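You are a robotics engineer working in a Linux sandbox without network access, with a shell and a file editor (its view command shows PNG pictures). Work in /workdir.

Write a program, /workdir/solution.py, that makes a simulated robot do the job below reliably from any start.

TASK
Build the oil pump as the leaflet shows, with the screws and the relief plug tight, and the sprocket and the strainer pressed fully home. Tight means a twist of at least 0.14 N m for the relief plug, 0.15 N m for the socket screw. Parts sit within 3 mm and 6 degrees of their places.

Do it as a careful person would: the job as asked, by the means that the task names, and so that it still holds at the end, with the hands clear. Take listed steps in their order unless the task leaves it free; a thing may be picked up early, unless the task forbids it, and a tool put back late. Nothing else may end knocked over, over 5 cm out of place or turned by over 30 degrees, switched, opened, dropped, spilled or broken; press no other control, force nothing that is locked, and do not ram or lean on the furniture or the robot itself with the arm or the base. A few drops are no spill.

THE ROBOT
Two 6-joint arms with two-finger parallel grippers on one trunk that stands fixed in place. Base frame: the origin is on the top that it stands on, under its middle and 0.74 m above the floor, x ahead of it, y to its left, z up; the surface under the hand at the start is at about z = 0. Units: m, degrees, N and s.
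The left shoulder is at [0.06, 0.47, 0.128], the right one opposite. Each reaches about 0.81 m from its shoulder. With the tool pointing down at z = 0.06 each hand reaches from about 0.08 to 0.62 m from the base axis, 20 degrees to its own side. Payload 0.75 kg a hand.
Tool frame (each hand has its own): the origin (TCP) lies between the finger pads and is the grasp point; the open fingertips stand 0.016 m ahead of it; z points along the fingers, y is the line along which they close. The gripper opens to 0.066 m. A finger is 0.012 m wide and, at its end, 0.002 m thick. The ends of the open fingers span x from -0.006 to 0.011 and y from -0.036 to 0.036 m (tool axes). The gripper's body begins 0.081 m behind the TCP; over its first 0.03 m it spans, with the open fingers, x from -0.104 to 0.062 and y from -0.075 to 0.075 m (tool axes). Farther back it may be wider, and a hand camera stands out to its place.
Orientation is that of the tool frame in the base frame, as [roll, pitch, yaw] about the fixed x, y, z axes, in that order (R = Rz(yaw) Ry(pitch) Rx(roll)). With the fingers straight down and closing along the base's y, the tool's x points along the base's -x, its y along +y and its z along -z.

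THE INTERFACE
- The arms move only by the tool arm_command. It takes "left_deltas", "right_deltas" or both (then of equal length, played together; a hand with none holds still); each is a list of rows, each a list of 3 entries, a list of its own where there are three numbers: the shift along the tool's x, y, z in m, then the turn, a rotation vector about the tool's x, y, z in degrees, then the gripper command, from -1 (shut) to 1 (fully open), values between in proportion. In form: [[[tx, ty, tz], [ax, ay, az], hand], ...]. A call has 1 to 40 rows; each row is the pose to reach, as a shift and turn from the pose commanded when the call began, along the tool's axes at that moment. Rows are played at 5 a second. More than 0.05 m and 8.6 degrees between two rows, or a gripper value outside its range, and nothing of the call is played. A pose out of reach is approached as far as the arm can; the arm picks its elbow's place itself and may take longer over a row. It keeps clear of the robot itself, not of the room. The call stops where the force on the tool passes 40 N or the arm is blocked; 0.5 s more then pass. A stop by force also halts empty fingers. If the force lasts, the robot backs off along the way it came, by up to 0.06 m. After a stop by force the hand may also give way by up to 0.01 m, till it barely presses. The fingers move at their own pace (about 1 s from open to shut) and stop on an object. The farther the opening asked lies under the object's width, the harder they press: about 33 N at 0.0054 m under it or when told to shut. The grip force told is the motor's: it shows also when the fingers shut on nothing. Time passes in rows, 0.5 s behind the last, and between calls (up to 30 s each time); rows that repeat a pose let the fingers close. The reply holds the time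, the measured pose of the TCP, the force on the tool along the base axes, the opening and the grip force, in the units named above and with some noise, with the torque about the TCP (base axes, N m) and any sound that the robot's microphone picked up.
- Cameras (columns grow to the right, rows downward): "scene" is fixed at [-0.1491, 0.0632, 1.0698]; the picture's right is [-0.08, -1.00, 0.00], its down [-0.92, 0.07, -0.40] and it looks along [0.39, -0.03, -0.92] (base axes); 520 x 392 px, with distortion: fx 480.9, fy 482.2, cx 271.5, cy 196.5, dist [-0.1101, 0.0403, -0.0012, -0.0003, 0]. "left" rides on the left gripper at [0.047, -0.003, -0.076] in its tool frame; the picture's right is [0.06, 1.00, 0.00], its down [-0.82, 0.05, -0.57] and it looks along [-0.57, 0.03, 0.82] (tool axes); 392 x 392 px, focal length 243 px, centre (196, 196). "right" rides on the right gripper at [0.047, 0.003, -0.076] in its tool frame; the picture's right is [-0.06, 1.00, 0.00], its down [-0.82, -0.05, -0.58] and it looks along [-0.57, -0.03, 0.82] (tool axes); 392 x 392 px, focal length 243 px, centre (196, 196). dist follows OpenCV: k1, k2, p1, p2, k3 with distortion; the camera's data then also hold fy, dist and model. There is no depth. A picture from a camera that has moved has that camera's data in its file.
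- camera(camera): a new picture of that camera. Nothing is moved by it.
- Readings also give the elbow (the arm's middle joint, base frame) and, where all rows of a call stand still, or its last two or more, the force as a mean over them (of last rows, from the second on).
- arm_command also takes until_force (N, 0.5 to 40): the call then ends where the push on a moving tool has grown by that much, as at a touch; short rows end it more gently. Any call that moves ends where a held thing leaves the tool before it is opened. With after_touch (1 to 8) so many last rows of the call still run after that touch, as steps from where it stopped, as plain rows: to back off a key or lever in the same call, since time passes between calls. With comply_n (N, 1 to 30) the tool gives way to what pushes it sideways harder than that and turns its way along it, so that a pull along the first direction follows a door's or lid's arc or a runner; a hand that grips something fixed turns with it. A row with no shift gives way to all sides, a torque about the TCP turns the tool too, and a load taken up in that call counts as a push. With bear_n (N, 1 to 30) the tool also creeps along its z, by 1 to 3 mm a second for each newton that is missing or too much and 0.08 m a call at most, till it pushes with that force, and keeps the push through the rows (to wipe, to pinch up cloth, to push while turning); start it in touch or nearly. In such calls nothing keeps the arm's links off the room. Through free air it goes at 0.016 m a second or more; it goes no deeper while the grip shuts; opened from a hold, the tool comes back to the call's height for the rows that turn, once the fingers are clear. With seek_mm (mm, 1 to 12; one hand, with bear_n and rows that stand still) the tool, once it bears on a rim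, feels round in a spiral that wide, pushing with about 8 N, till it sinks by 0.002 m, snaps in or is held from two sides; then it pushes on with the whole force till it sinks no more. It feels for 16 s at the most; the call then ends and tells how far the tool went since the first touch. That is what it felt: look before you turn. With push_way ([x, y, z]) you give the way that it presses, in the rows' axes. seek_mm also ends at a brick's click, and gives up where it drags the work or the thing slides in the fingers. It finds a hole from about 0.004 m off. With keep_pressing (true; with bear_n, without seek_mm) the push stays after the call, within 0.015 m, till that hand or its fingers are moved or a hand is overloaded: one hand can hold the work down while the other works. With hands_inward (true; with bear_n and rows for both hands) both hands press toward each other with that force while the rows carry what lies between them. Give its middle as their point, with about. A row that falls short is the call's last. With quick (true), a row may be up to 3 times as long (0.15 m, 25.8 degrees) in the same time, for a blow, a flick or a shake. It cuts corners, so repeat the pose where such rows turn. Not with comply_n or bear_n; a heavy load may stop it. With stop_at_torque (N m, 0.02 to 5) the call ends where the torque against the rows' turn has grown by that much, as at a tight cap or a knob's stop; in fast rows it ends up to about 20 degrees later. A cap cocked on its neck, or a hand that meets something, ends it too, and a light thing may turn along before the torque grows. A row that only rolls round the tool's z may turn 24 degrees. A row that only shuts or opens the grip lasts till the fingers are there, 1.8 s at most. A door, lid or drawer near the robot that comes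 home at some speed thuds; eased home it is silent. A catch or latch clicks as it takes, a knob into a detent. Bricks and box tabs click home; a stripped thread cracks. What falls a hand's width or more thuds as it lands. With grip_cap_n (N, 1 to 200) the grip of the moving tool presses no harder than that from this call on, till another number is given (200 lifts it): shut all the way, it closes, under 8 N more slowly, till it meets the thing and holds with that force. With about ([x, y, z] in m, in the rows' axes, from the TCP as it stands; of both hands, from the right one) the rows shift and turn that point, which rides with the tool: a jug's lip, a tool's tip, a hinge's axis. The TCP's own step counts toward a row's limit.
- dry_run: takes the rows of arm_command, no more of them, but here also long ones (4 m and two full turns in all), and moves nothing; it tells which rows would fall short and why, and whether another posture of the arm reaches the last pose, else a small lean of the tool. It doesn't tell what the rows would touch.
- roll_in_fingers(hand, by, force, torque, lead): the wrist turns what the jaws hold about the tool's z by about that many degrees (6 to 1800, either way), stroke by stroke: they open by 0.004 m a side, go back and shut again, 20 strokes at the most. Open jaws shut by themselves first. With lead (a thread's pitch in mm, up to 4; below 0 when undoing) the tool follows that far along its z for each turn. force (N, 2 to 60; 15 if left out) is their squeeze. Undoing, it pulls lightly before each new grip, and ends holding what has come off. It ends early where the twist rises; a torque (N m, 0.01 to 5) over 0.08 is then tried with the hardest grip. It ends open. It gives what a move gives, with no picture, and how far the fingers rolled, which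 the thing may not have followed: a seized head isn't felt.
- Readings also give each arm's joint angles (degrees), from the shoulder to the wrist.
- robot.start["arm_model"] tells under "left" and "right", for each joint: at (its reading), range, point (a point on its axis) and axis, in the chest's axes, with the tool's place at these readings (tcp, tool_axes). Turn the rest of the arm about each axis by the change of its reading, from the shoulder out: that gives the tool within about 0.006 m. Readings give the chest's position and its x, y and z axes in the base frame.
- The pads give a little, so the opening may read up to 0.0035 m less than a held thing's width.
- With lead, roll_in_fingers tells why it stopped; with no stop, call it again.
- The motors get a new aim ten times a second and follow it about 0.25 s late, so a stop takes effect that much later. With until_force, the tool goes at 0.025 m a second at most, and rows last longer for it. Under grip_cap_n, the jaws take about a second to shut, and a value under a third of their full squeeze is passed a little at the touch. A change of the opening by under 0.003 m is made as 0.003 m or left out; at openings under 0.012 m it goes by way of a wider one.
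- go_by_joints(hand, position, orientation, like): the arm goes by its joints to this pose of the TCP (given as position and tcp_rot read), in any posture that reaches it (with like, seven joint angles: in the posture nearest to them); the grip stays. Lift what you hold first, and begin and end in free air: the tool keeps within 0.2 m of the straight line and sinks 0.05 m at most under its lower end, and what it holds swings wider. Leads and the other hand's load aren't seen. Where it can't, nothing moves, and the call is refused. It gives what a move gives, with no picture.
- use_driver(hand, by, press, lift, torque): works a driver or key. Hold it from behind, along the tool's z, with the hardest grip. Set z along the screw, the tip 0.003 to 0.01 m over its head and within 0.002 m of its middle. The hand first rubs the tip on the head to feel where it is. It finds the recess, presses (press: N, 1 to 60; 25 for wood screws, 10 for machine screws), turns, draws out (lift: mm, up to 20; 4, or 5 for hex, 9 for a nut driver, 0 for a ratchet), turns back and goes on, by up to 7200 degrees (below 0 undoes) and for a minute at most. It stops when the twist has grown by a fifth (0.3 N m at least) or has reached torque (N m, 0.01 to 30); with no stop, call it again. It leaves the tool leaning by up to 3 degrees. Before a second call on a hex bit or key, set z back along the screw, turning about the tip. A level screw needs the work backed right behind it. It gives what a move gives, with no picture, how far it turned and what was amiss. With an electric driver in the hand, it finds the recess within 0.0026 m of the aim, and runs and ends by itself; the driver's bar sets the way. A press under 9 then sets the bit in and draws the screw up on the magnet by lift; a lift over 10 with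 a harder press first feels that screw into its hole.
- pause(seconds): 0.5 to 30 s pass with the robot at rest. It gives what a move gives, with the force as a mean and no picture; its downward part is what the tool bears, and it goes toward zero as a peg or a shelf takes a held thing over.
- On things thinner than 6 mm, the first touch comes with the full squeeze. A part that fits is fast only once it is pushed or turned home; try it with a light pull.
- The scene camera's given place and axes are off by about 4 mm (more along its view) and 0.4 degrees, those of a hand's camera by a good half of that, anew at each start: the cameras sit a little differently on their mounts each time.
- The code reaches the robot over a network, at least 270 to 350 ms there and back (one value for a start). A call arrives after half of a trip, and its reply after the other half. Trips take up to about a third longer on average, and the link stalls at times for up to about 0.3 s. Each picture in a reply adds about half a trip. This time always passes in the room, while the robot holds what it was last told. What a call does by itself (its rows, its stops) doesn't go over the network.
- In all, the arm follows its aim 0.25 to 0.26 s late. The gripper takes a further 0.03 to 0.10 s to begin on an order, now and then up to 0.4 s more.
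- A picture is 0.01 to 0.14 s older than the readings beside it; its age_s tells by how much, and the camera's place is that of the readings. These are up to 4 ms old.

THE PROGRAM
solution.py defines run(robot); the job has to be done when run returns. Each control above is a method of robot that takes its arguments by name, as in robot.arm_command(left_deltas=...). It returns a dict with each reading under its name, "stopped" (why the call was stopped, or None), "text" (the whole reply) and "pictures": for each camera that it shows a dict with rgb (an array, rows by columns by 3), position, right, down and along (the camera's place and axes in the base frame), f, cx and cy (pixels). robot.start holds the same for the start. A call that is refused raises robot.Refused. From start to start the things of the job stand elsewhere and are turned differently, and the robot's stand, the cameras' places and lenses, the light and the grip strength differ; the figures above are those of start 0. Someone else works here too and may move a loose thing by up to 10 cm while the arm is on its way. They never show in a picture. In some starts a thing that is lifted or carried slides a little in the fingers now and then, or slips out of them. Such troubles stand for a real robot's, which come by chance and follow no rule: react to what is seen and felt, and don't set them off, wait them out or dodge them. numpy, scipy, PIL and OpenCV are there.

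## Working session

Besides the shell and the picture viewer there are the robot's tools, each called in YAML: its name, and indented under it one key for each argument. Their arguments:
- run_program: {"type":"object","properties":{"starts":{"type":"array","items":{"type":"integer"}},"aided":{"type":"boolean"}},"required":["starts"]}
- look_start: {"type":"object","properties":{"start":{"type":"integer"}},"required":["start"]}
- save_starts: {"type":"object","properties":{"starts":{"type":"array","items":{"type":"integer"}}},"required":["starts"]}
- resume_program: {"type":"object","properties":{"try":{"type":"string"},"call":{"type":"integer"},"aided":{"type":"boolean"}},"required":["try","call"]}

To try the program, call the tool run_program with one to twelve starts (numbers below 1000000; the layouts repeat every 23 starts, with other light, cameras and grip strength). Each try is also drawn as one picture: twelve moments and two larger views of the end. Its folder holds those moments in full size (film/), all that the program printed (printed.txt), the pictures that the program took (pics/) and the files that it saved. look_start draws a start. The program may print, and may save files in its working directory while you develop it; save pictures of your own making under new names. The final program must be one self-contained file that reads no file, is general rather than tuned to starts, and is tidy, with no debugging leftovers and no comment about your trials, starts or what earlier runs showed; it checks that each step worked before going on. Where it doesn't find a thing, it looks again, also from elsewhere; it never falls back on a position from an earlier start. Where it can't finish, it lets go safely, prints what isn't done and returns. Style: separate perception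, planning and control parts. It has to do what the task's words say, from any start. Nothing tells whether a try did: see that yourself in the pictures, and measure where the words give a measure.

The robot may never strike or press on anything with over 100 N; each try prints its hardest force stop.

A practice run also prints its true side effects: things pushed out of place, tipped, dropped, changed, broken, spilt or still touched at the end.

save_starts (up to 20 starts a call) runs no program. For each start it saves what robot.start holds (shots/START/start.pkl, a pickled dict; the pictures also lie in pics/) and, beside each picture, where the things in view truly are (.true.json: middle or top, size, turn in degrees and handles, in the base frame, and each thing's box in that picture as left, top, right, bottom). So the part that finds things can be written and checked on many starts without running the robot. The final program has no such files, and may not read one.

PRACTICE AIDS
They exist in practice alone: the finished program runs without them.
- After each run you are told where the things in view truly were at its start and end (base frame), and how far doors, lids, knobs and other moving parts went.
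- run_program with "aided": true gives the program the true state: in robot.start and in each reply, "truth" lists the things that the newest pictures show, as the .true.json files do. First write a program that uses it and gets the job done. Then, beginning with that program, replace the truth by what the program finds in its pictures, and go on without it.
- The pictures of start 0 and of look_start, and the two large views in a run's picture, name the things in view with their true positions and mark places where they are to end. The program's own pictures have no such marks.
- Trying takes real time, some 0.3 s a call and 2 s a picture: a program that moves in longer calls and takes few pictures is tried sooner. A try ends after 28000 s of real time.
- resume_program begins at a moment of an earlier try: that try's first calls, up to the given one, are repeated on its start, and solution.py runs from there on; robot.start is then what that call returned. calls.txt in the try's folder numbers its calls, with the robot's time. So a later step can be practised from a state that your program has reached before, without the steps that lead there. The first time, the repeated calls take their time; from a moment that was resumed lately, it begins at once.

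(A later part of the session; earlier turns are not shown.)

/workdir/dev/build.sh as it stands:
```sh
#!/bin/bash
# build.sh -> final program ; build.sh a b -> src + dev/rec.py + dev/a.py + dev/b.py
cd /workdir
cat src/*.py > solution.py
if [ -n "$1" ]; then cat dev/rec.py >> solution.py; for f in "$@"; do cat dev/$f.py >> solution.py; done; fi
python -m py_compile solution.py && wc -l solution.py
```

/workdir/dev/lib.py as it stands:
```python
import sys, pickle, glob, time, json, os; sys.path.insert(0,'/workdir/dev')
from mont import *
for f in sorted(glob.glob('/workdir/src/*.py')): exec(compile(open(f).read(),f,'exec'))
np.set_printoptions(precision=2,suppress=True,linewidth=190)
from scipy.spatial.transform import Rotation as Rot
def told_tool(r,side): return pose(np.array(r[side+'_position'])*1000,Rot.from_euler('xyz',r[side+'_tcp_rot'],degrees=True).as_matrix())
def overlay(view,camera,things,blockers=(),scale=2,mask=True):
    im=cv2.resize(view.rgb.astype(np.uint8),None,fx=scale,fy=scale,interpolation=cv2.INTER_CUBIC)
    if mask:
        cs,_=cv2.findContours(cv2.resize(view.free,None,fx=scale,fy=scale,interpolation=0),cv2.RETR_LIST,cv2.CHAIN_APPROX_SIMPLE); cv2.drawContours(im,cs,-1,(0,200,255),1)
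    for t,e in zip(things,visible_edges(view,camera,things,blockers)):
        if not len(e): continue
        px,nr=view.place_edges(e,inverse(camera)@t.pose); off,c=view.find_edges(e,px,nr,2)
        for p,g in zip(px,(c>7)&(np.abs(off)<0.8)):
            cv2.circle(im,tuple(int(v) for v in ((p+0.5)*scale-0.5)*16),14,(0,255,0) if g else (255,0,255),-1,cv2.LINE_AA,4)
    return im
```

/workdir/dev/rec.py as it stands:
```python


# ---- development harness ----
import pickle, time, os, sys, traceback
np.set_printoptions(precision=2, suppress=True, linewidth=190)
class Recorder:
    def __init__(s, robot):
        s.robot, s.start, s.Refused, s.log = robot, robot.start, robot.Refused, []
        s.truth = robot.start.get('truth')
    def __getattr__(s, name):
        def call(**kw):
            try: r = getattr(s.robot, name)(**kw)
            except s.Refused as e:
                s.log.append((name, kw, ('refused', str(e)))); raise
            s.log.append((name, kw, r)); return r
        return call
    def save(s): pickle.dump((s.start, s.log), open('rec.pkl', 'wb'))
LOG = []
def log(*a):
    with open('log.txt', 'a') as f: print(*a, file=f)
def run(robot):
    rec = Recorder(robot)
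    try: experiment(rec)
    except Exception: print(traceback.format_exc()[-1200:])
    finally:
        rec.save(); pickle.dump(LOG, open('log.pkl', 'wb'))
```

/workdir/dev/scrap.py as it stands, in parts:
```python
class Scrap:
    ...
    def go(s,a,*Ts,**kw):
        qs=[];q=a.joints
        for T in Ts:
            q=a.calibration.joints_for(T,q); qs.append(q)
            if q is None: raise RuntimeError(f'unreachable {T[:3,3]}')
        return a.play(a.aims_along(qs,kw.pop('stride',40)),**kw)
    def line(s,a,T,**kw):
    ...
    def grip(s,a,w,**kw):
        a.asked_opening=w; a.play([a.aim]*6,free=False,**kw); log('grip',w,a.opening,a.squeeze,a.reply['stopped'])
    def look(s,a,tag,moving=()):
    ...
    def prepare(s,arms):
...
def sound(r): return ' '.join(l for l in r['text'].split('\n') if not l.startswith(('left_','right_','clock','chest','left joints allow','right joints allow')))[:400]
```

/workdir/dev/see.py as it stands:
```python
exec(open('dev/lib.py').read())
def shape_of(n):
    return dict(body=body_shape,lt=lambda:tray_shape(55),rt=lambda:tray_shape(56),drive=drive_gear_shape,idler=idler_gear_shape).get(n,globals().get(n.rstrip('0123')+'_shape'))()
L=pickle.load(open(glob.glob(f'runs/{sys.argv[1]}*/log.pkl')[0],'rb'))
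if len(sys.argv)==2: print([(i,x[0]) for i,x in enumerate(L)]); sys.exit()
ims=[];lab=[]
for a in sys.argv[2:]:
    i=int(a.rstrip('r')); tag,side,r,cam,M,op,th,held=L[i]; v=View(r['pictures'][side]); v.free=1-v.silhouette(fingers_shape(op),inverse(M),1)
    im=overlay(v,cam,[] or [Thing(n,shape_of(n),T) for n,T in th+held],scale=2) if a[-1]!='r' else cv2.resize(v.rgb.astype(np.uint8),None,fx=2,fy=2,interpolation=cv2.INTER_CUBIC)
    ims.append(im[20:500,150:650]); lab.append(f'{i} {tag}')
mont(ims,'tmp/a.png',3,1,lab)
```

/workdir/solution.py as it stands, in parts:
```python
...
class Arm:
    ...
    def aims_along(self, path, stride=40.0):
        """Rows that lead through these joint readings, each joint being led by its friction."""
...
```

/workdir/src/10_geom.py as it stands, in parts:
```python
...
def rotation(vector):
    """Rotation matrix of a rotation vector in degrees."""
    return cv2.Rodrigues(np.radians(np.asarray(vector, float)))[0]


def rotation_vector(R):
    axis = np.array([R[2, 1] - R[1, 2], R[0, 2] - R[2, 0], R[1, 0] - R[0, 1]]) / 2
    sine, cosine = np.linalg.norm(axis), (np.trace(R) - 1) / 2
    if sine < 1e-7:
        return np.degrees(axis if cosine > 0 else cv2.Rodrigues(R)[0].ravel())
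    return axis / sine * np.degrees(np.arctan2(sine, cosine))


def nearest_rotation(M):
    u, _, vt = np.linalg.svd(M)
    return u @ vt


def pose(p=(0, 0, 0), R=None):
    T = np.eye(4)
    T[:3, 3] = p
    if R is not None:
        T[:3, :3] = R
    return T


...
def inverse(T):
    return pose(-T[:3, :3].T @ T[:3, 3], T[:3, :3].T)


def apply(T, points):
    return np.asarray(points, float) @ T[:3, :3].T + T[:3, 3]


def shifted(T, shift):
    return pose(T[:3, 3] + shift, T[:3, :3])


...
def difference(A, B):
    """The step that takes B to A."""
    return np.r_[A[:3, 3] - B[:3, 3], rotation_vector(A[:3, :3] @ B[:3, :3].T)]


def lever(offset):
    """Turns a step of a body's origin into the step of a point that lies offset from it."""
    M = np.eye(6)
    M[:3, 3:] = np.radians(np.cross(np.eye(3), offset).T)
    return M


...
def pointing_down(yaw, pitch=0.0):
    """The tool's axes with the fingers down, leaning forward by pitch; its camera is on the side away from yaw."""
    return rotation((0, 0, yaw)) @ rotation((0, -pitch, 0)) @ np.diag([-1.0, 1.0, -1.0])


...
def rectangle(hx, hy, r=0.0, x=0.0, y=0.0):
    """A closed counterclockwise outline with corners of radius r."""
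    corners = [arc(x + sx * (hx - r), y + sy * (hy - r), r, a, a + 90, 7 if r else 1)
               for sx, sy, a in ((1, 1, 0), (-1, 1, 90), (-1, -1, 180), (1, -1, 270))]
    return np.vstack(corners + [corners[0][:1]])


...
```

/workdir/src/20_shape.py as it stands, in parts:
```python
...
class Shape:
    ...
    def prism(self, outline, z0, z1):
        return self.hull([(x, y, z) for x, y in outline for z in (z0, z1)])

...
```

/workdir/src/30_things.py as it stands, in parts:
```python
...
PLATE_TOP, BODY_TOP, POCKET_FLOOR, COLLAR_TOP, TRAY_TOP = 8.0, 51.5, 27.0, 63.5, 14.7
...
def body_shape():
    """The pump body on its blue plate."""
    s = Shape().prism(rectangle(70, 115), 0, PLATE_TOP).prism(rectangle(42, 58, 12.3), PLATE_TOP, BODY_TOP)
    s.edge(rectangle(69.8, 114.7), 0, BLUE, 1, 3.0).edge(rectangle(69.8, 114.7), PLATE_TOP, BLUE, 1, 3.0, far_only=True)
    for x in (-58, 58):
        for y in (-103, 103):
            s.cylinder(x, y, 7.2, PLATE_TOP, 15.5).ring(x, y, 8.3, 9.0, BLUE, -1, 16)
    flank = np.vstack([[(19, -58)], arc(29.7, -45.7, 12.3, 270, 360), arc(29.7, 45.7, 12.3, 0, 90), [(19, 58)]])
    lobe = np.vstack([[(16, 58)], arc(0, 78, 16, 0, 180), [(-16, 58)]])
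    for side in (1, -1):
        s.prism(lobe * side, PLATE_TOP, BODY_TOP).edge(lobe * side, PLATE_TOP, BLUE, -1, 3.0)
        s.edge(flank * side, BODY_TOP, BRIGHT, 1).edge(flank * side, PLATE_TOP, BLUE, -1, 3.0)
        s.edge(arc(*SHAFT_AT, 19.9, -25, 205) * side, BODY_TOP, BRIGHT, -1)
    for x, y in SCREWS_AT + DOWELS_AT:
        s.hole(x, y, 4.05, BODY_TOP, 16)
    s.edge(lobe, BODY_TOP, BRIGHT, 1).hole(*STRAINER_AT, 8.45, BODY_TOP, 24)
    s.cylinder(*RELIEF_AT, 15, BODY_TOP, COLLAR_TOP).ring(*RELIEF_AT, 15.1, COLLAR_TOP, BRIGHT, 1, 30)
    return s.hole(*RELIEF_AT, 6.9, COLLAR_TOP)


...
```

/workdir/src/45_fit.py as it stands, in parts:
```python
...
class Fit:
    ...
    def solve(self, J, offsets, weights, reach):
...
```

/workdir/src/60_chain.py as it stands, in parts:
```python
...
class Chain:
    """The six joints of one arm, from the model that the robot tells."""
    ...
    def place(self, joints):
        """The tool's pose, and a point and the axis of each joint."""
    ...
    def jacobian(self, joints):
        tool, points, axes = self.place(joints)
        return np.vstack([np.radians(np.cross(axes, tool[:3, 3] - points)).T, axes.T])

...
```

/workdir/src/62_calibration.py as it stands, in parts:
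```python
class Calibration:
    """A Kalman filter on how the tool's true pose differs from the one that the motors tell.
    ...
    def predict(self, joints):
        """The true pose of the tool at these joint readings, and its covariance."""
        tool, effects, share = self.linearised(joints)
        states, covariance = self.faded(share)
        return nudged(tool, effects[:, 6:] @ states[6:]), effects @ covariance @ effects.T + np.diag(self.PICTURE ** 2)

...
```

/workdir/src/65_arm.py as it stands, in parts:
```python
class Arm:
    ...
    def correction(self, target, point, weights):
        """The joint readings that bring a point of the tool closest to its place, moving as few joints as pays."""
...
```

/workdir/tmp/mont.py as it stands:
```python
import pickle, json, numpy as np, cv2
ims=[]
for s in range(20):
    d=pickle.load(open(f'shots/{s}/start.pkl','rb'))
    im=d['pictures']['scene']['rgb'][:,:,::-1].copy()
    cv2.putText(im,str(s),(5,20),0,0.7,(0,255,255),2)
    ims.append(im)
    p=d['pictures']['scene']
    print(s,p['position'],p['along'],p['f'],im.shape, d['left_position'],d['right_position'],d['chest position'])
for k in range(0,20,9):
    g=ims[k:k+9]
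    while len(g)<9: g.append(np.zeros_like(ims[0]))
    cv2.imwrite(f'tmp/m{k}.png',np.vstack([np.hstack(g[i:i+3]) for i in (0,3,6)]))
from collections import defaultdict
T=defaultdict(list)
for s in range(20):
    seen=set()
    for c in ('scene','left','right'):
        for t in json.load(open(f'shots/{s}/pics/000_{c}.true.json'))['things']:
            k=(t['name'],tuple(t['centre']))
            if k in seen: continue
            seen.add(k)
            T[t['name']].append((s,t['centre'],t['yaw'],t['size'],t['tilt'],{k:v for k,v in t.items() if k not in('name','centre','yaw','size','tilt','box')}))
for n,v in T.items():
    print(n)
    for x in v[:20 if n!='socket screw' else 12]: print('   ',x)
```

```bash
cd /workdir; ls runs | tail -2; cat runs/012*/log.txt | sed 's/array//; s/  */ /g' | grep -v '^lift\|^$\|^grip 66\|look \(pick\|place far\|lifted\|body\|gripped\)' | grep -v 'truth \(idler pin\|drive\)' | cut -c1-130
```

```text
011_start10
012_start10
1 look phase (0.9, 733, ([ 0.19, 0.01, -0.2 , -0.02, -0.02, -0. ]))
 moved drive [ 0.1 0.24 0. -0.12 -0.01 4.72] 0.8
 moved idler [ 0.02 0.26 -0. 0. 0. 0.1 ] 1.0
grip 50 49.8 0.1 None
settle 3 [-0.22 -0.13 -0.84] [-0.53 -0.06 -0.17]
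 moved idler [-0.02 -0.06 0. 0. -0. -0.06] 0.99
settle 3 [-0.02 0.17 -0.17] [0.24 0.05 0.26]
grip 0 33.2 33.3 None
in hand [-1.56 2.72 33. ]
settle 1 [ 0.02 0.46 -0.17] [0.2 0.52 0.11]
26 look place near (0.82, 424, ([ 0.08, 0.02, -0.16, -0.03, 0.05, 0.02]))
settle 5 [-0.02 0.59 -1.08] [ 0.09 0.51 -0.08]
33 down 0 [ 0.63 -0.82 0.72 0.07 -0.14 0. ] [ 3.9 -7.4 -1.3] 33.2 
34 down -2 [ 0.82 -1.03 0.16 -0.29 -0.32 -0.01] [ 2.2 -5.8 5.3] 33.2 
35 down -4 [ 1.02 -1.41 0.06 -0.55 -0.23 -0.11] [ 0.5 -1. 5.7] 33.2 
36 down -6 [ 1.01 -1.44 0.08 -0.43 -0.49 -0.11] [ 0.2 1. 10.9] 33.2 
37 down -9 [ 1.4 -2.04 -0.28 -0.83 -0.58 -0.22] [ 0.2 -0.5 15.2] 33.2 
38 down -12 [ 1.4 -2.03 -0.29 -0.87 -0.49 -0.21] [-1.5 3.5 15.5] 33.2 
39 down -15 [ 2.18 -3.35 -0.43 -1.29 -0.79 0.18] [-1.8 5.1 20.3] 33.2 
40 down -18 [ 2.66 -4.66 -0.59 -1.65 -0.96 0.18] [-1.2 3.4 25.8] 33.2 
41 look in (0.82, 390, ([-0.09, -0.03, 0.07, -0.04, 0.04, 0. ]))
 truth idler gear [ 1. -25. 64.] 175.0 1 [0.051, 0.076]
grip 46 46.199999999999996 0.1 None
45 look released (0.78, 613, ([-0.09, -0.13, 0.02, 0.01, -0.07, 0.01]))
 truth idler gear [ 1. -25. 64.] 175.0 2 [0.051, 0.076]
grip 20 19.900000000000002 0.0 None
settle 1 [-0.44 0.79 -0.82] [ 0.07 -0.2 0.03]
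settle 1 [-0.28 -0.29 0.6 ] [-0.24 0.35 0.11]
grip 0 6.3 32.6 None
in hand [-0.27 0.61 32.95]
settle 5 [ 0.29 0.36 -0.17] [0.22 0.22 0.07]
70 look place near (0.92, 302, ([ 0.04, 0.04, -0.05, 0.01, -0.01, -0. ]))
settle 0 [ 0.33 0.09 -0.11] [ 0.24 0.15 -0.02]
71 down 0 [ 1.03 -0.54 1.94 -0.08 0.01 0.07] [ 3. -5.7 0. ] 6.3 
72 down -2 [ 1.61 -0.77 1.28 -0.27 -0.29 0.07] [ 1.4 -3.5 9.8] 6.3 
73 down -4 [ 1.7 -0.88 0.89 -0.37 -0.39 0.07] [ 0.1 -0.5 12.7] 6.5 
74 down -6 [ 1.69 -0.88 0.92 -0.67 -0.49 0.08] [ 0.9 -0.2 14.1] 6.5 
75 down -8 [ 1.69 -0.98 0.84 -0.87 -0.49 0.08] [-0.4 1.9 17.1] 6.5 
76 down -10 [ 1.79 -1.08 0.85 -0.97 -0.59 0.08] [ 0.2 2.6 19.5] 6.5 
77 down -13 [ 2.27 -2.29 0.91 -1.37 -0.8 0.08] [-0.3 3.6 21.7] 6.5 
78 down -16 [ 3.06 -3.49 0.65 -1.77 -0.9 0.19] [-0.5 5. 22.8] 6.5 
79 down -19 [ 3.24 -3.72 -1.54 -1.87 -1. 0.18] [-1.5 5.6 23.6] 6.7 
80 look in (0.93, 310, ([-0.33, -0.26, 0.12, -0.01, 0.03, -0.04]))
 truth idler gear [ 1. -25. 64.] 175.0 2 [0.051, 0.076]
 truth dowel [-28. 11. 64.] -90.0 0 [0.052, 0.076]
grip 15 14.7 0.0 None
84 look released (0.81, 456, ([ 0.07, -0.09, -0.2 , 0.01, 0.06, 0. ]))
 truth idler gear [ 1. -25. 64.] 175.0 2 [0.051, 0.076]
 truth dowel [-79. 13. 8.] 111.0 66 [-0.001, 0.018]
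grip 20 19.7 0.2 None
settle 0 [0.1 0.39 0.49] [-0.3 -0.12 -0.06]
settle 1 [-0.36 0.16 -0.91] [ 0.07 0.21 -0.09]
grip 0 6.5 33.4 None
in hand [-0.45 0.25 31.64]
settle 5 [-0.05 -0.33 -1.09] [-0.18 0.45 0.08]
108 look place near (0.71, 235, ([-0.07, 0.18, 0.1 , 0.01, -0.01, 0.02]))
settle 0 [-0.46 0.19 -0.8 ] [0.07 0.47 0.04]
109 down 0 [-0.08 -0.66 0.44 -0.28 -0.05 0.09] [ 5.8 -7.8 0.4] 6.5 
110 down -2 [ 0.31 -0.48 0.06 -0.28 -0.25 -0.11] [-2.5 2.6 2.6] 6.5 
111 down -4 [ 0.32 -0.37 -0.05 -0.28 -0.15 0.09] [-0.5 1.8 7.5] 6.5 
112 down -6 [ 0.42 -0.76 -0.16 -0.28 -0.05 -0.01] [-4. 6.9 10.4] 6.5 
113 down -8 [ 0.52 -0.87 -0.25 -0.28 -0.15 -0.01] [-1.4 2.7 17.5] 6.5 
114 down -10 [ 0.52 -0.87 -0.44 -0.38 -0.15 -0.01] [-1.5 3.8 17.3] 6.5 
115 down -13 [ 0.91 -0.68 -0.81 -0.57 -0.35 -0.01] [-2.6 5.5 20.6] 6.5 
116 down -16 [ 3.01 -0.09 -1.8 -0.57 -0.65 0.19] [-3.9 8. 20.2] 6.7 
117 down -19 [ 4.5 0.48 -6.71 -0.66 -0.65 0.18] [ 0. 5.3 21.2] 6.7 
118 look in (0.74, 219, ([ 0.15, -0.15, 0.08, -0.05, -0.01, 0. ]))
 truth idler gear [ 1. -25. 64.] 175.0 2 [0.051, 0.076]
 truth dowel [ 34. -16. 60.] -101.0 15 [0.047, 0.073]
grip 15 14.7 0.0 None
122 look released (0.73, 347, ([-0.05, 0.29, 0.11, 0.02, 0.03, 0. ]))
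 truth idler gear [ 1. -25. 64.] 175.0 2 [0.051, 0.076]
 truth dowel [ 33. -16. 60.] -101.0 15 [0.047, 0.073]
saved d after call 123
grip 25 24.6 0.0 None
grip 26 25.8 0.1 None
settle 4 [-0.38 -0.54 -0.94] [0.54 0.43 0.38]
settle 3 [-0.21 0.08 0.27] [-0.04 -0.14 0.04]
grip 0 12.6 32.7 None
in hand [ 4.59 -0.14 30.9 ]
settle 5 [ 0.87 -0.05 0.45] [ 0. -0.08 0.08]
167 look place near (0.76, 216, ([ 0.02, -0.16, 0.14, 0.04, -0.01, 0.01]))
settle 5 [ 0.25 -0.27 0.26] [-0.13 0.02 0.08]
173 down 0 [ 0.47 1.34 1.65 0.26 -0.12 0.05] [0.4 0.1 3. ] 12.6 
174 down -2 [-0.06 0.96 -0.26 0.18 -0.06 0.06] [0.5 0.1 4.9] 12.6 
175 down -4 [ 0.42 0.88 -0.46 0.27 -0.11 -0.03] [-1.3 -4.3 8.8] 12.6 
176 down -6 [ 1.06 1.41 -0.47 0.52 -0.27 -0.01] [-0.8 -2.4 10.1] 12.6 
177 down -8 [ 1.62 1.91 -0.4 0.73 -0.29 0.04] [-0.1 -2.6 11.4] 12.6 
178 down -10 [ 1.86 2.65 -0.61 0.99 -0.45 0.07] [ 0. -3.1 13.2] 12.6 
179 down -12 [ 2.08 1.9 -6.12 0.69 -0.35 0.06] [-1.3 -1.4 10.5] 12.4 
180 down -14 [ 2.08 1.8 -6.22 0.69 -0.35 0.06] [ 0.5 -0.8 11.9] 12.4 
181 look in (0.74, 198, ([-0.07, 0.03, 0.08, 0.03, 0.01, 0.03]))
 truth idler gear [ 1. -25. 64.] 175.0 2 [0.051, 0.076]
 truth relief piston [ 1. -77. 69.] -28.0 11 [0.057, 0.081]
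 truth dowel [ 33. -16. 60.] -101.0 15 [0.047, 0.073]
 truth dowel [-79. 13. 8.] 111.0 66 [-0.001, 0.018]
grip 22 22.5 0.5 None
185 look released (0.77, 499, ([ 0.28, -0.18, -0.08, 0.06, 0. , -0.05]))
 truth idler gear [ 1. -25. 64.] 175.0 2 [0.051, 0.076]
 truth relief piston [ 1. -77. 69.] -28.0 11 [0.057, 0.081]
 truth dowel [ 33. -16. 60.] -101.0 15 [0.047, 0.073]
 truth dowel [-79. 13. 8.] 111.0 66 [-0.001, 0.018]
grip 24 24.1 0.0 None
settle 5 [ 0.3 -0.34 -0.27] [-0.08 0.06 0.02]
settle 1 [-0.08 -0.22 0.13] [-0.17 0.02 -0.09]
grip 0 11.5 7.1 None
in hand [ 5.21 -0.55 29.6 ]
settle 2 [0.72 0.44 0.92] [0.06 0.11 0.09]
211 look place near (0.74, 208, ([ 0.05, -0.01, 0.04, -0.03, -0.02, 0. ]))
settle 4 [ 0.28 -0.31 -0.31] [-0.08 0.07 -0.03]
216 down 0 [ 0.18 -0.25 -1.68 -0.38 0.15 -0.06] [-1.2 -3.4 6.3] 11.5 
217 down -2 [ 0.35 0.29 -1.76 -0.26 -0.04 -0.08] [0.9 3.1 0.8] 11.5 
218 down -4 [ 0.3 1.13 -2.93 0.23 0. -0.03] [2.4 5.7 4.3] 11.5 
219 down -6 [ 0.37 1.01 -6.34 0.4 -0.09 0.03] [0.5 1.1 7.7] 11.5 
220 down -8 [ 0.48 0.42 -7.8 0.13 -0.14 0.05] [0. 1. 6.4] 11.5 
221 down -10 [ 0.83 0.28 -10.47 0.03 0.27 -0.04] [ 0.5 -1.1 10.4] 11.5 
222 down -12 [ 0.6 0.38 -10.4 0.17 -0.26 0.15] [1.6 3.7 4.5] 11.5 
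223 down -14 [ 0.76 0.26 -10.55 0.32 -0.02 -0.04] [-1.8 -5.5 13.4] 11.5 
224 look in (0.73, 188, ([-0.22, -0.12, -0.21, 0. , -0.01, 0.01]))
 truth idler gear [ 1. -25. 64.] 175.0 2 [0.051, 0.076]
 truth relief piston [ 0. -78. 49.] -31.0 1 [0.038, 0.06]
 truth relief spring [ -1. -78. 71.] -34.0 1 [0.06, 0.081]
 truth dowel [ 33. -16. 60.] -101.0 15 [0.047, 0.073]
 truth dowel [-79. 13. 8.] 111.0 66 [-0.001, 0.018]
grip 20 19.5 0.0 None
228 look released (0.8, 540, ([ 0.29, -0.18, -0.35, -0.05, 0.06, -0.05]))
 truth idler gear [ 1. -25. 64.] 175.0 2 [0.051, 0.076]
 truth relief piston [ 0. -78. 49.] -31.0 1 [0.038, 0.06]
 truth relief spring [ -1. -78. 71.] -42.0 1 [0.06, 0.081]
 truth dowel [ 33. -16. 60.] -101.0 15 [0.047, 0.073]
 truth dowel [-79. 13. 8.] 111.0 66 [-0.001, 0.018]
saved e after call 228
```

```bash
cd /workdir
cat > tmp/t.py <<'EOF'
exec(open('dev/lib.py').read())
out=pickle.load(open('runs/007_start10/log.pkl','rb'))
for tag in ('up0.03','dn0.03','dn0.002','dn0.0005'):
    o=[x for x in out if x[0]==tag]; e=np.array([x[2]-x[1] for x in o]); l=np.array([x[3]-x[4] for x in o])
    print(tag,'mean',e.mean(0),'sd',e.std(0),'lead',l.mean(0),'sd',l.std(0))
print(np.array([x[2]-x[1] for x in out if x[0]=='dn0.03']).T)
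print(np.array([x[2]-x[1] for x in out if x[0]=='desc'])[10:30].T)
print(np.array([x[2]-x[1] for x in out if x[0]=='pause']).T)
EOF
python tmp/t.py; python dev/see.py 012
```

```text
up0.03 mean [-0.95  1.69 -5.41] sd [0.19 0.47 0.89] lead [-0.09 -0.3  -0.64  0.19  0.36 -0.12] sd [0.02 0.02 0.17 0.06 0.13 0.07]
dn0.03 mean [ 0.3  -0.4   5.49] sd [0.3  0.55 0.87] lead [-0.08  0.56  0.28  0.19 -0.3  -0.1 ] sd [0.02 0.02 0.18 0.06 0.12 0.08]
dn0.002 mean [ 0.43 -0.36  5.26] sd [0.19 0.34 0.44] lead [-0.02  0.57  0.22  0.11 -0.21 -0.02] sd [0.02 0.03 0.11 0.02 0.08 0.06]
dn0.0005 mean [ 0.41 -0.47  5.36] sd [0.21 0.26 0.41] lead [-0.02  0.6   0.2   0.08 -0.16 -0.04] sd [0.02 0.02 0.1  0.03 0.11 0.03]
[[ 0.4  0.3  0.6  0.1  0.1  0.6  0.6 -0.3]
 [ 0.1 -0.6 -1.  -0.3  0.2 -1.  -1.   0.4]
 [ 4.4  6.2  6.2  5.9  4.8  6.6  5.7  4.1]]
[[ 0.3  0.3  0.6  0.5  0.7  0.6  0.2  0.1  0.3  0.5  0.5  0.5  0.5  0.4  0.3  0.5  0.3  0.7  0.6  0.4]
 [-0.2 -0.2 -0.7 -0.3 -0.7 -0.6 -0.2  0.3  0.  -0.4 -0.4 -0.6 -0.7 -0.3  0.  -0.6 -0.2 -0.9 -0.9 -0.7]
 [ 1.   1.9  2.8  2.8  3.4  4.3  3.4  3.3  4.2  4.9  4.6  4.8  5.4  5.7  5.9  5.7  5.7  5.5  6.2  6. ]]
[[-1.1 -1.1 -1.1 -1.  -1.  -1.  -1.  -0.8 -0.8 -0.8 -0.8 -0.6]
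 [-0.2 -0.1  0.   0.3  0.4  0.5  0.5  0.5  0.5  0.6  0.6  0.7]
 [ 6.2  5.9  5.7  5.3  5.1  4.9  4.8  4.7  4.5  4.4  4.3  4. ]]
[(0, 'phase'), (1, 'pick far'), (2, 'pick near'), (3, 'gripped'), (4, 'lifted'), (5, 'place far'), (6, 'place near'), (7, 'in'), (8, 'released'), (9, 'pick far'), (10, 'pick near'), (11, 'gripped'), (12, 'lifted'), (13, 'place far'), (14, 'place near'), (15, 'in'), (16, 'released'), (17, 'pick far'), (18, 'pick near'), (19, 'gripped'), (20, 'lifted'), (21, 'place far'), (22, 'place near'), (23, 'in'), (24, 'released'), (25, 'body'), (26, 'body'), (27, 'pick far'), (28, 'pick near'), (29, 'gripped'), (30, 'lifted'), (31, 'place far'), (32, 'place near'), (33, 'in'), (34, 'released'), (35, 'pick far'), (36, 'pick near'), (37, 'gripped'), (38, 'lifted'), (39, 'place far'), (40, 'place near'), (41, 'in'), (42, 'released')]
```

```bash
cd /workdir; python dev/see.py 012 0 2 4 14 22 32
```

```text
(no output)
```

View /workdir/tmp/a.png

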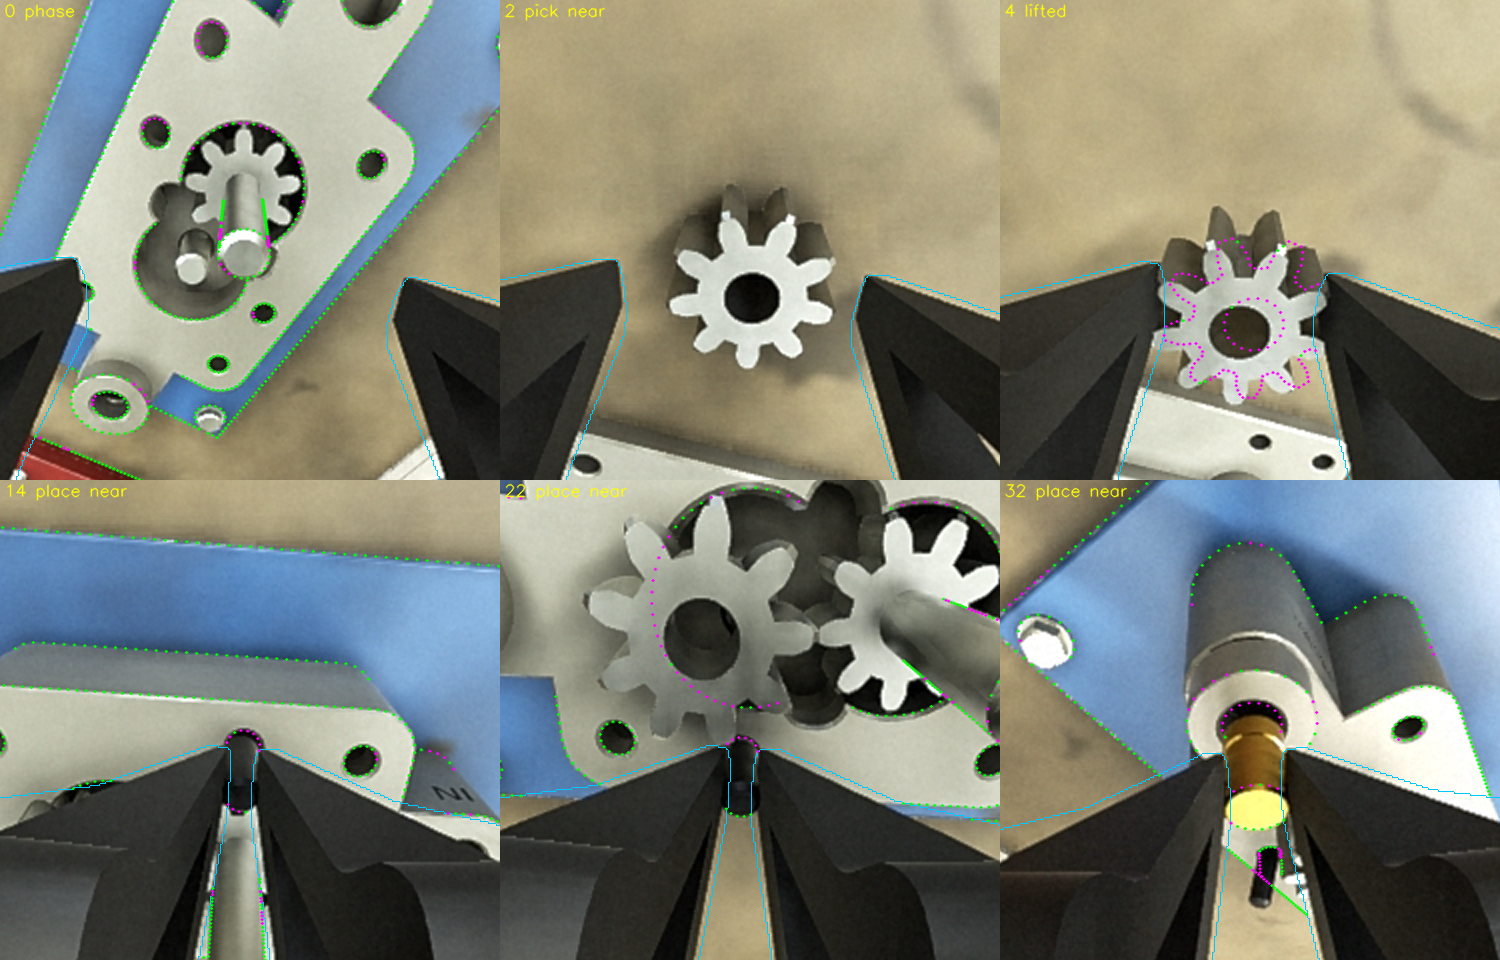

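```bash
cd /workdir; python -c "
import cv2
for i in range(3): print(cv2.imread(f'tmp/lf{i}.png').shape)"; cat tmp/lf.py | head -20
```

```text
(1110, 1893, 3)
(1110, 1893, 3)
(1110, 1893, 3)
import cv2, numpy as np, glob
fs=sorted(f for f in glob.glob('runs/003_start10/pics/*.png') if '000_' not in f and 'scene' not in f)
ims=[cv2.rotate(cv2.imread(f),cv2.ROTATE_180) for f in fs]
for r in range(3):
    row=[cv2.resize(ims[c*3+r][100:,30:-30],None,fx=1.9,fy=1.9,interpolation=cv2.INTER_CUBIC) for c in range(5)]
    row.append(np.zeros_like(row[0]))
    cv2.imwrite(f'tmp/lf{r}.png',np.vstack([np.hstack(row[:3]),np.hstack(row[3:])]))
```

View /workdir/tmp/lf1.png

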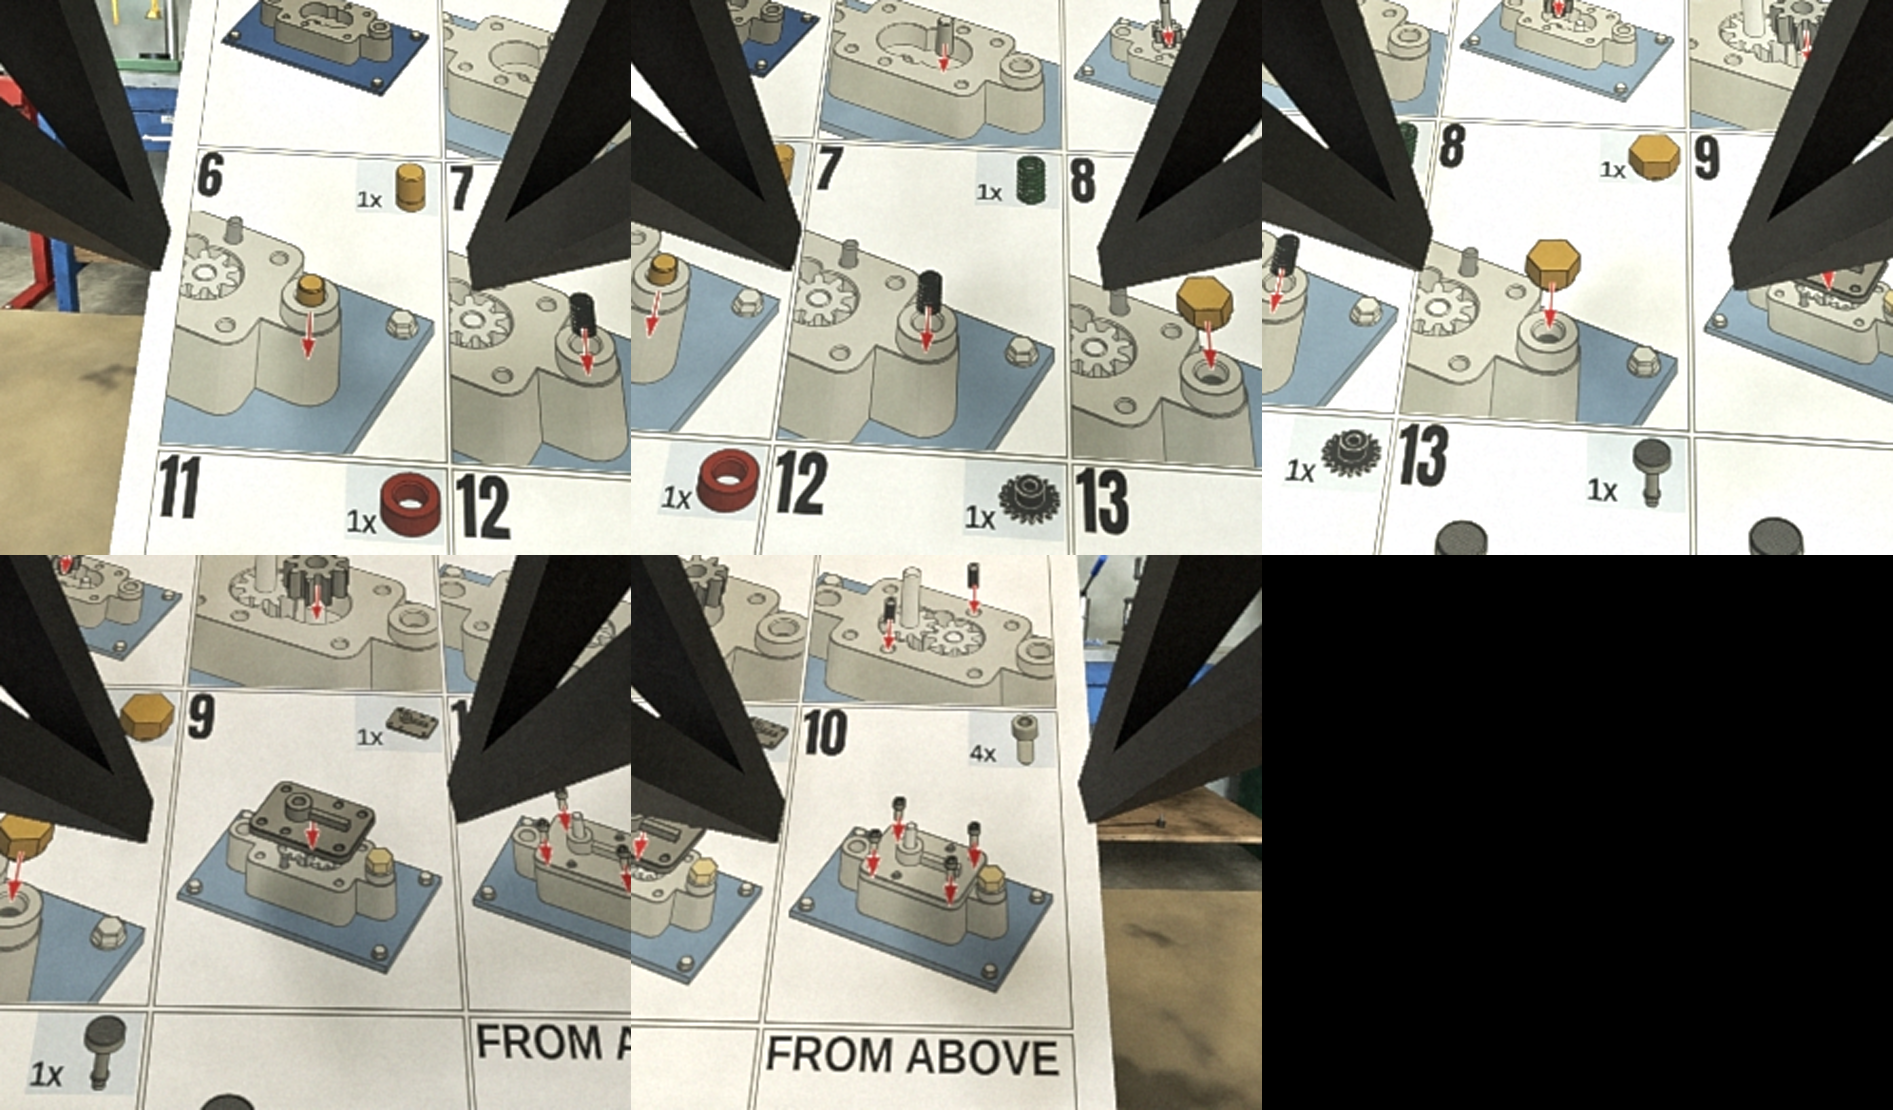

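```bash
cd /workdir
python - <<'EOF'
s=open('src/30_things.py').read()
s=s.replace(".prism(rectangle(42, 58, 12.3), PLATE_TOP, BODY_TOP)\n",".prism(rectangle(42, 58, 12.3), PLATE_TOP, BODY_TOP - 1)\n")
open('src/30_things.py','w').write(s)
EOF
cat > src/65_arm.py <<'EOF'
class Friction:
    """Learns, for each joint, the band within which its aim may lead it without moving it."""

    def __init__(self):
        self.centre, self.band = np.zeros(6), np.array([0.25, 0.75, 0.35, 0.22, 0.25, 0.22])
        self.covariance = np.tile(np.diag([0.3 ** 2, 0.07 ** 2]), (6, 1, 1))

    def expect_change(self, spread):
        self.covariance[:, 0, 0] += spread ** 2

    def learn(self, lead, moved):
        """A joint that has moved trails its aim by the band's half width; one at rest by no more than that."""
        self.expect_change(min(0.02 + 0.004 * np.linalg.norm(moved), 0.25))
        off = lead - self.centre
        ways = np.where(np.abs(moved) > 0.3, np.sign(moved), np.sign(off) * (np.abs(off) > self.band + 0.1))
        for joint in np.flatnonzero(ways):
            h, P = np.array([1.0, ways[joint]]), self.covariance[joint]
            gain = P @ h / (h @ P @ h + 0.17 ** 2)
            change = gain * (off[joint] - ways[joint] * self.band[joint])
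            self.centre[joint] += change[0]
            self.band[joint] = max(self.band[joint] + change[1], 0.12)
            self.covariance[joint] = P - np.outer(gain, h @ P)


class Arm:
    """Moves one arm to true poses, against the friction and the softness of its joints."""

    FULL_OPENING = 66.0
    SHOULDER = 1
    SCATTER = np.array([0.1, 0.1, 0.12, 0.1, 0.1, 0.1])
    STIFFNESS = np.radians([43, 265, 227, 10, 37, 10.4])

    def __init__(self, robot, side):
        self.robot, self.side, start = robot, side, robot.start
        chest = pose(np.array(start["chest position"]) * 1000, nearest_rotation(np.array(start["chest axes"]).T))
        self.chain = Chain(start["arm_model"][side], chest)
        self.calibration, self.friction = Calibration(self.chain), Friction()
        self.note(start)
        self.aim, self.asked_opening = self.joints, self.FULL_OPENING

    def note(self, reply):
        """Takes in the readings of a reply."""
        def reading(name):
            return np.array(reply[f"{self.side}_{name}"], float)

        roll, pitch, yaw = reading("tcp_rot")
        axes = rotation((0, 0, yaw)) @ rotation((0, pitch, 0)) @ rotation((roll, 0, 0))
        self.joints = reading("joint angles")[Chain.JOINTS]
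        self.note_pose(pose(reading("position") * 1000, axes))
        self.opening, self.squeeze = float(reading("opening")) * 1000, float(reading("finger_force"))
        self.force, self.torque, self.reply = reading("ft_force"), reading("torque"), reply

    def note_pose(self, read):
        """Sharpens the coarse joint readings with the reading of the tool's pose."""
        self.read, J = read, self.chain.jacobian(self.joints)
        miss = difference(read, self.chain.place(self.joints)[0])
        self.joints = self.joints + np.linalg.solve(J.T @ J + 0.5 * np.eye(6), J.T @ miss)

    def tool(self):
        return self.calibration.predict(self.joints)[0]

    def play(self, aims, **options):
        """Commands these joint angles, one set to a row; tells whether all rows were played."""
        grip = 2 * self.asked_opening / self.FULL_OPENING - 1
        for first in range(0, len(aims), 20):
            part, back = aims[first:first + 20], inverse(self.chain.place(self.aim)[0])
            steps = [back @ self.chain.place(aim)[0] for aim in part]
            rows = [[(s[:3, 3] / 1000).tolist(), rotation_vector(s[:3, :3]).tolist(), grip] for s in steps]
            self.note(self.robot.arm_command(**{self.side + "_deltas": rows}, **options))
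            self.aim = part[-1]
            if self.reply["stopped"]:
                return False
        return True

    def rows_to(self, last, aim, stride):
        """Even steps from one aim to another, none longer than the stride or than a row may turn."""
        count = 1
        while True:
            aims = np.linspace(last, aim, count + 1)
            poses = [self.chain.place(a)[0] for a in aims]
            steps = np.array([difference(b, a) for a, b in zip(poses, poses[1:])]).reshape(-1, 2, 3)
            over = (np.linalg.norm(steps, axis=2) / (stride, 8.0)).max()
            if over <= 1:
                return list(aims[1:])
            count = int(np.ceil(count * over))

    def follow(self, path, stride=40.0, free=True, **options):
        """Goes through these joint readings, each joint being led by its friction."""
        aims, path = [self.aim], [self.joints, *path]
        for here, there in zip(path, path[1:]):
            lead = self.friction.centre + self.friction.band * np.clip((there - here) / 0.1, -1, 1)
            aims += self.rows_to(aims[-1], there + lead, stride)
        done = self.play(aims[1:] + aims[-1:], **options)
        if done and free:
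            self.friction.learn(self.aim - self.joints, path[-1] - path[-2])
        return done

    def nudge(self, change, extra=0.0):
        """Moves some joints a little, and leaves the aim in the middle of their friction, where they hold still."""
        rest = self.joints + change + self.friction.centre
        push = rest + np.sign(change) * (self.friction.band + extra)
        return self.play(self.rows_to(self.aim, push, 40.0) + [push, push, rest])

    def dip_way(self, point):
        """How a point of the tool moves for each mm that the shoulder alone raises it, and the turn for that."""
        motion = lever(self.tool()[:3, :3] @ point)[:3] @ self.chain.jacobian(self.joints)[:, self.SHOULDER]
        return motion / motion[2], np.eye(6)[self.SHOULDER] / motion[2]

    def correction(self, miss, point, tolerance):
        """The change of joints that best makes up for a miss at a point of the tool, moving few of them."""
        J = lever(self.tool()[:3, :3] @ point) @ self.chain.jacobian(self.joints) / tolerance[:, None]
        miss, options = miss / tolerance, []
        for used in list(itertools.product((0, 1), repeat=6))[1:]:
            change = np.linalg.lstsq(J * used, miss, rcond=None)[0] * used
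            options.append((np.sum((J @ change - miss) ** 2) + 0.5 * np.sum((J * self.SCATTER * used) ** 2), change))
        return min(options, key=lambda option: option[0])[1]

    def line_up(self, target, point, heights, sideways=0.25, turn=0.6, tries=14):
        """Brings a point of the tool to where a dip of the shoulder takes it to its place in the target pose.

        It ends between the two heights over that place, and gives the sideways miss that is left.
        """
        tolerance, extra = np.array([sideways, sideways, 0.8, 0.8, 0.8, turn]), np.zeros(6)
        for attempt in range(tries + 1):
            tool, way = self.tool(), self.dip_way(point)[0]
            miss = np.r_[apply(target, point) - apply(tool, point), difference(target, tool)[3:]]
            inside = heights[0] <= -miss[2] <= heights[1]
            miss[:3] += way * (-miss[2] if inside else np.mean(heights))
            if attempt == tries or (inside and np.hypot(*miss[:2]) < sideways and (np.abs(miss[3:]) < 1.5 * tolerance[3:]).all()):
                return np.hypot(*miss[:2])
            before, change = self.joints, self.correction(miss, point, tolerance)
            self.nudge(change, extra)
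            done = (self.joints - before) * np.sign(change)
            extra = np.where(change == 0, extra, (extra + 0.4 * (np.abs(change) - done).clip(-0.2, 0.2)).clip(-0.2, 0.4))

    def dip(self, point, depth):
        """Lowers a point of the tool by the shoulder alone, which leaves no sideways scatter."""
        return self.nudge(-depth * self.dip_way(point)[1])

    def bear(self, force, point):
        """Pushes with a point of the tool, each joint being led by as much as it will give."""
        J = lever(self.tool()[:3, :3] @ point)[:3] @ self.chain.jacobian(self.joints)
        give = np.degrees(J.T @ force) / 1000 / self.STIFFNESS
        aim = self.joints + self.friction.centre + give
        return self.play(list(np.linspace(self.aim, aim, 5)[1:]) + [aim] * 3)


EOF
python - <<'EOF'
s=open('/workdir/dev/scrap.py').read()
s=s.replace("return a.play(a.aims_along(qs,kw.pop('stride',40)),**kw)","return a.follow(qs,**kw)").replace("a.play([a.aim]*6,free=False,**kw)","a.play([a.aim]*6,**kw)")
open('/workdir/dev/scrap.py','w').write(s)
EOF
cat > dev/exp10.py <<'EOF'
def experiment(robot):
    rng=np.random.default_rng(int(abs(robot.start['left_position'][0])*1e4))
    s=Scrap(robot); s.prepare([s.L,s.R]); B=s.body.pose[:3,3]
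    for a,base,Rt in ((s.L,B+(0,0,110),pointing_down(-60)),(s.R,B+(0,-40,120),pointing_down(65,20))):
        s.go(a,pose(base+(0,0,60),Rt)); point=np.array([0,0,40.])
        for trial in range(8):
            T=pose(base+rng.uniform(-1,1,3)*(25,25,5),Rt)
            s.go(a,shifted(T,(0,0,30))); s.go(a,shifted(T,(0,0,14))); s.go(a,shifted(T,(0,0,3)))
            def lat():
                m=apply(a.tool(),point)-apply(T,point); return np.r_[(m-a.dip_way(point)[0]*m[2])[:2],m[2]]
            e0=lat(); n=len(robot.log); r=a.line_up(T,point,(1.2,3.5)); n=len(robot.log)-n; e1=lat()
            a.note(robot.pause(seconds=1)); e2=lat(); a.dip(point,e2[2]+4.5); e3=lat(); a.dip(point,e3[2]-2); e4=lat()
            log(a.side,n,e0,e1,e2,e3,e4)
        log(a.friction.centre,a.friction.band)
        s.grip(a,0); T=pose(B+(-30,-5 if a is s.L else -30,BODY_TOP)-Rt[:,2]*16,Rt); tip=np.array([0,0,16.])
        s.go(a,shifted(T,(0,0,20))); s.look(a,'x'); s.go(a,shifted(T,(0,0,3))); a.line_up(T,tip,(1.2,3.5),0.6); a.dip(tip,7)
        for F in (5,10,10,20,20,30,30,35,35,0):
            ok=a.bear(np.array([0,0,-F]),tip)
            J=a.chain.jacobian(a.joints); tau=J.T@np.r_[a.force*0.0573,a.torque]
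            log('F',F,apply(a.tool(),tip)-apply(T,tip),difference(a.tool(),T)[3:],a.force,'lead',a.aim-a.joints-a.friction.centre,'tau',tau,'' if ok else sound(a.reply))
            if not ok: break
        s.go(a,shifted(T,(0,0,30))); log(a.aim-a.joints); s.go(a,shifted(T,(0,0,100)))
        s.go(a,pose((200,350 if a is s.L else -350,250),pointing_down(0)))
EOF
dev/build.sh scrap exp10
```

```text
1050 solution.py
```

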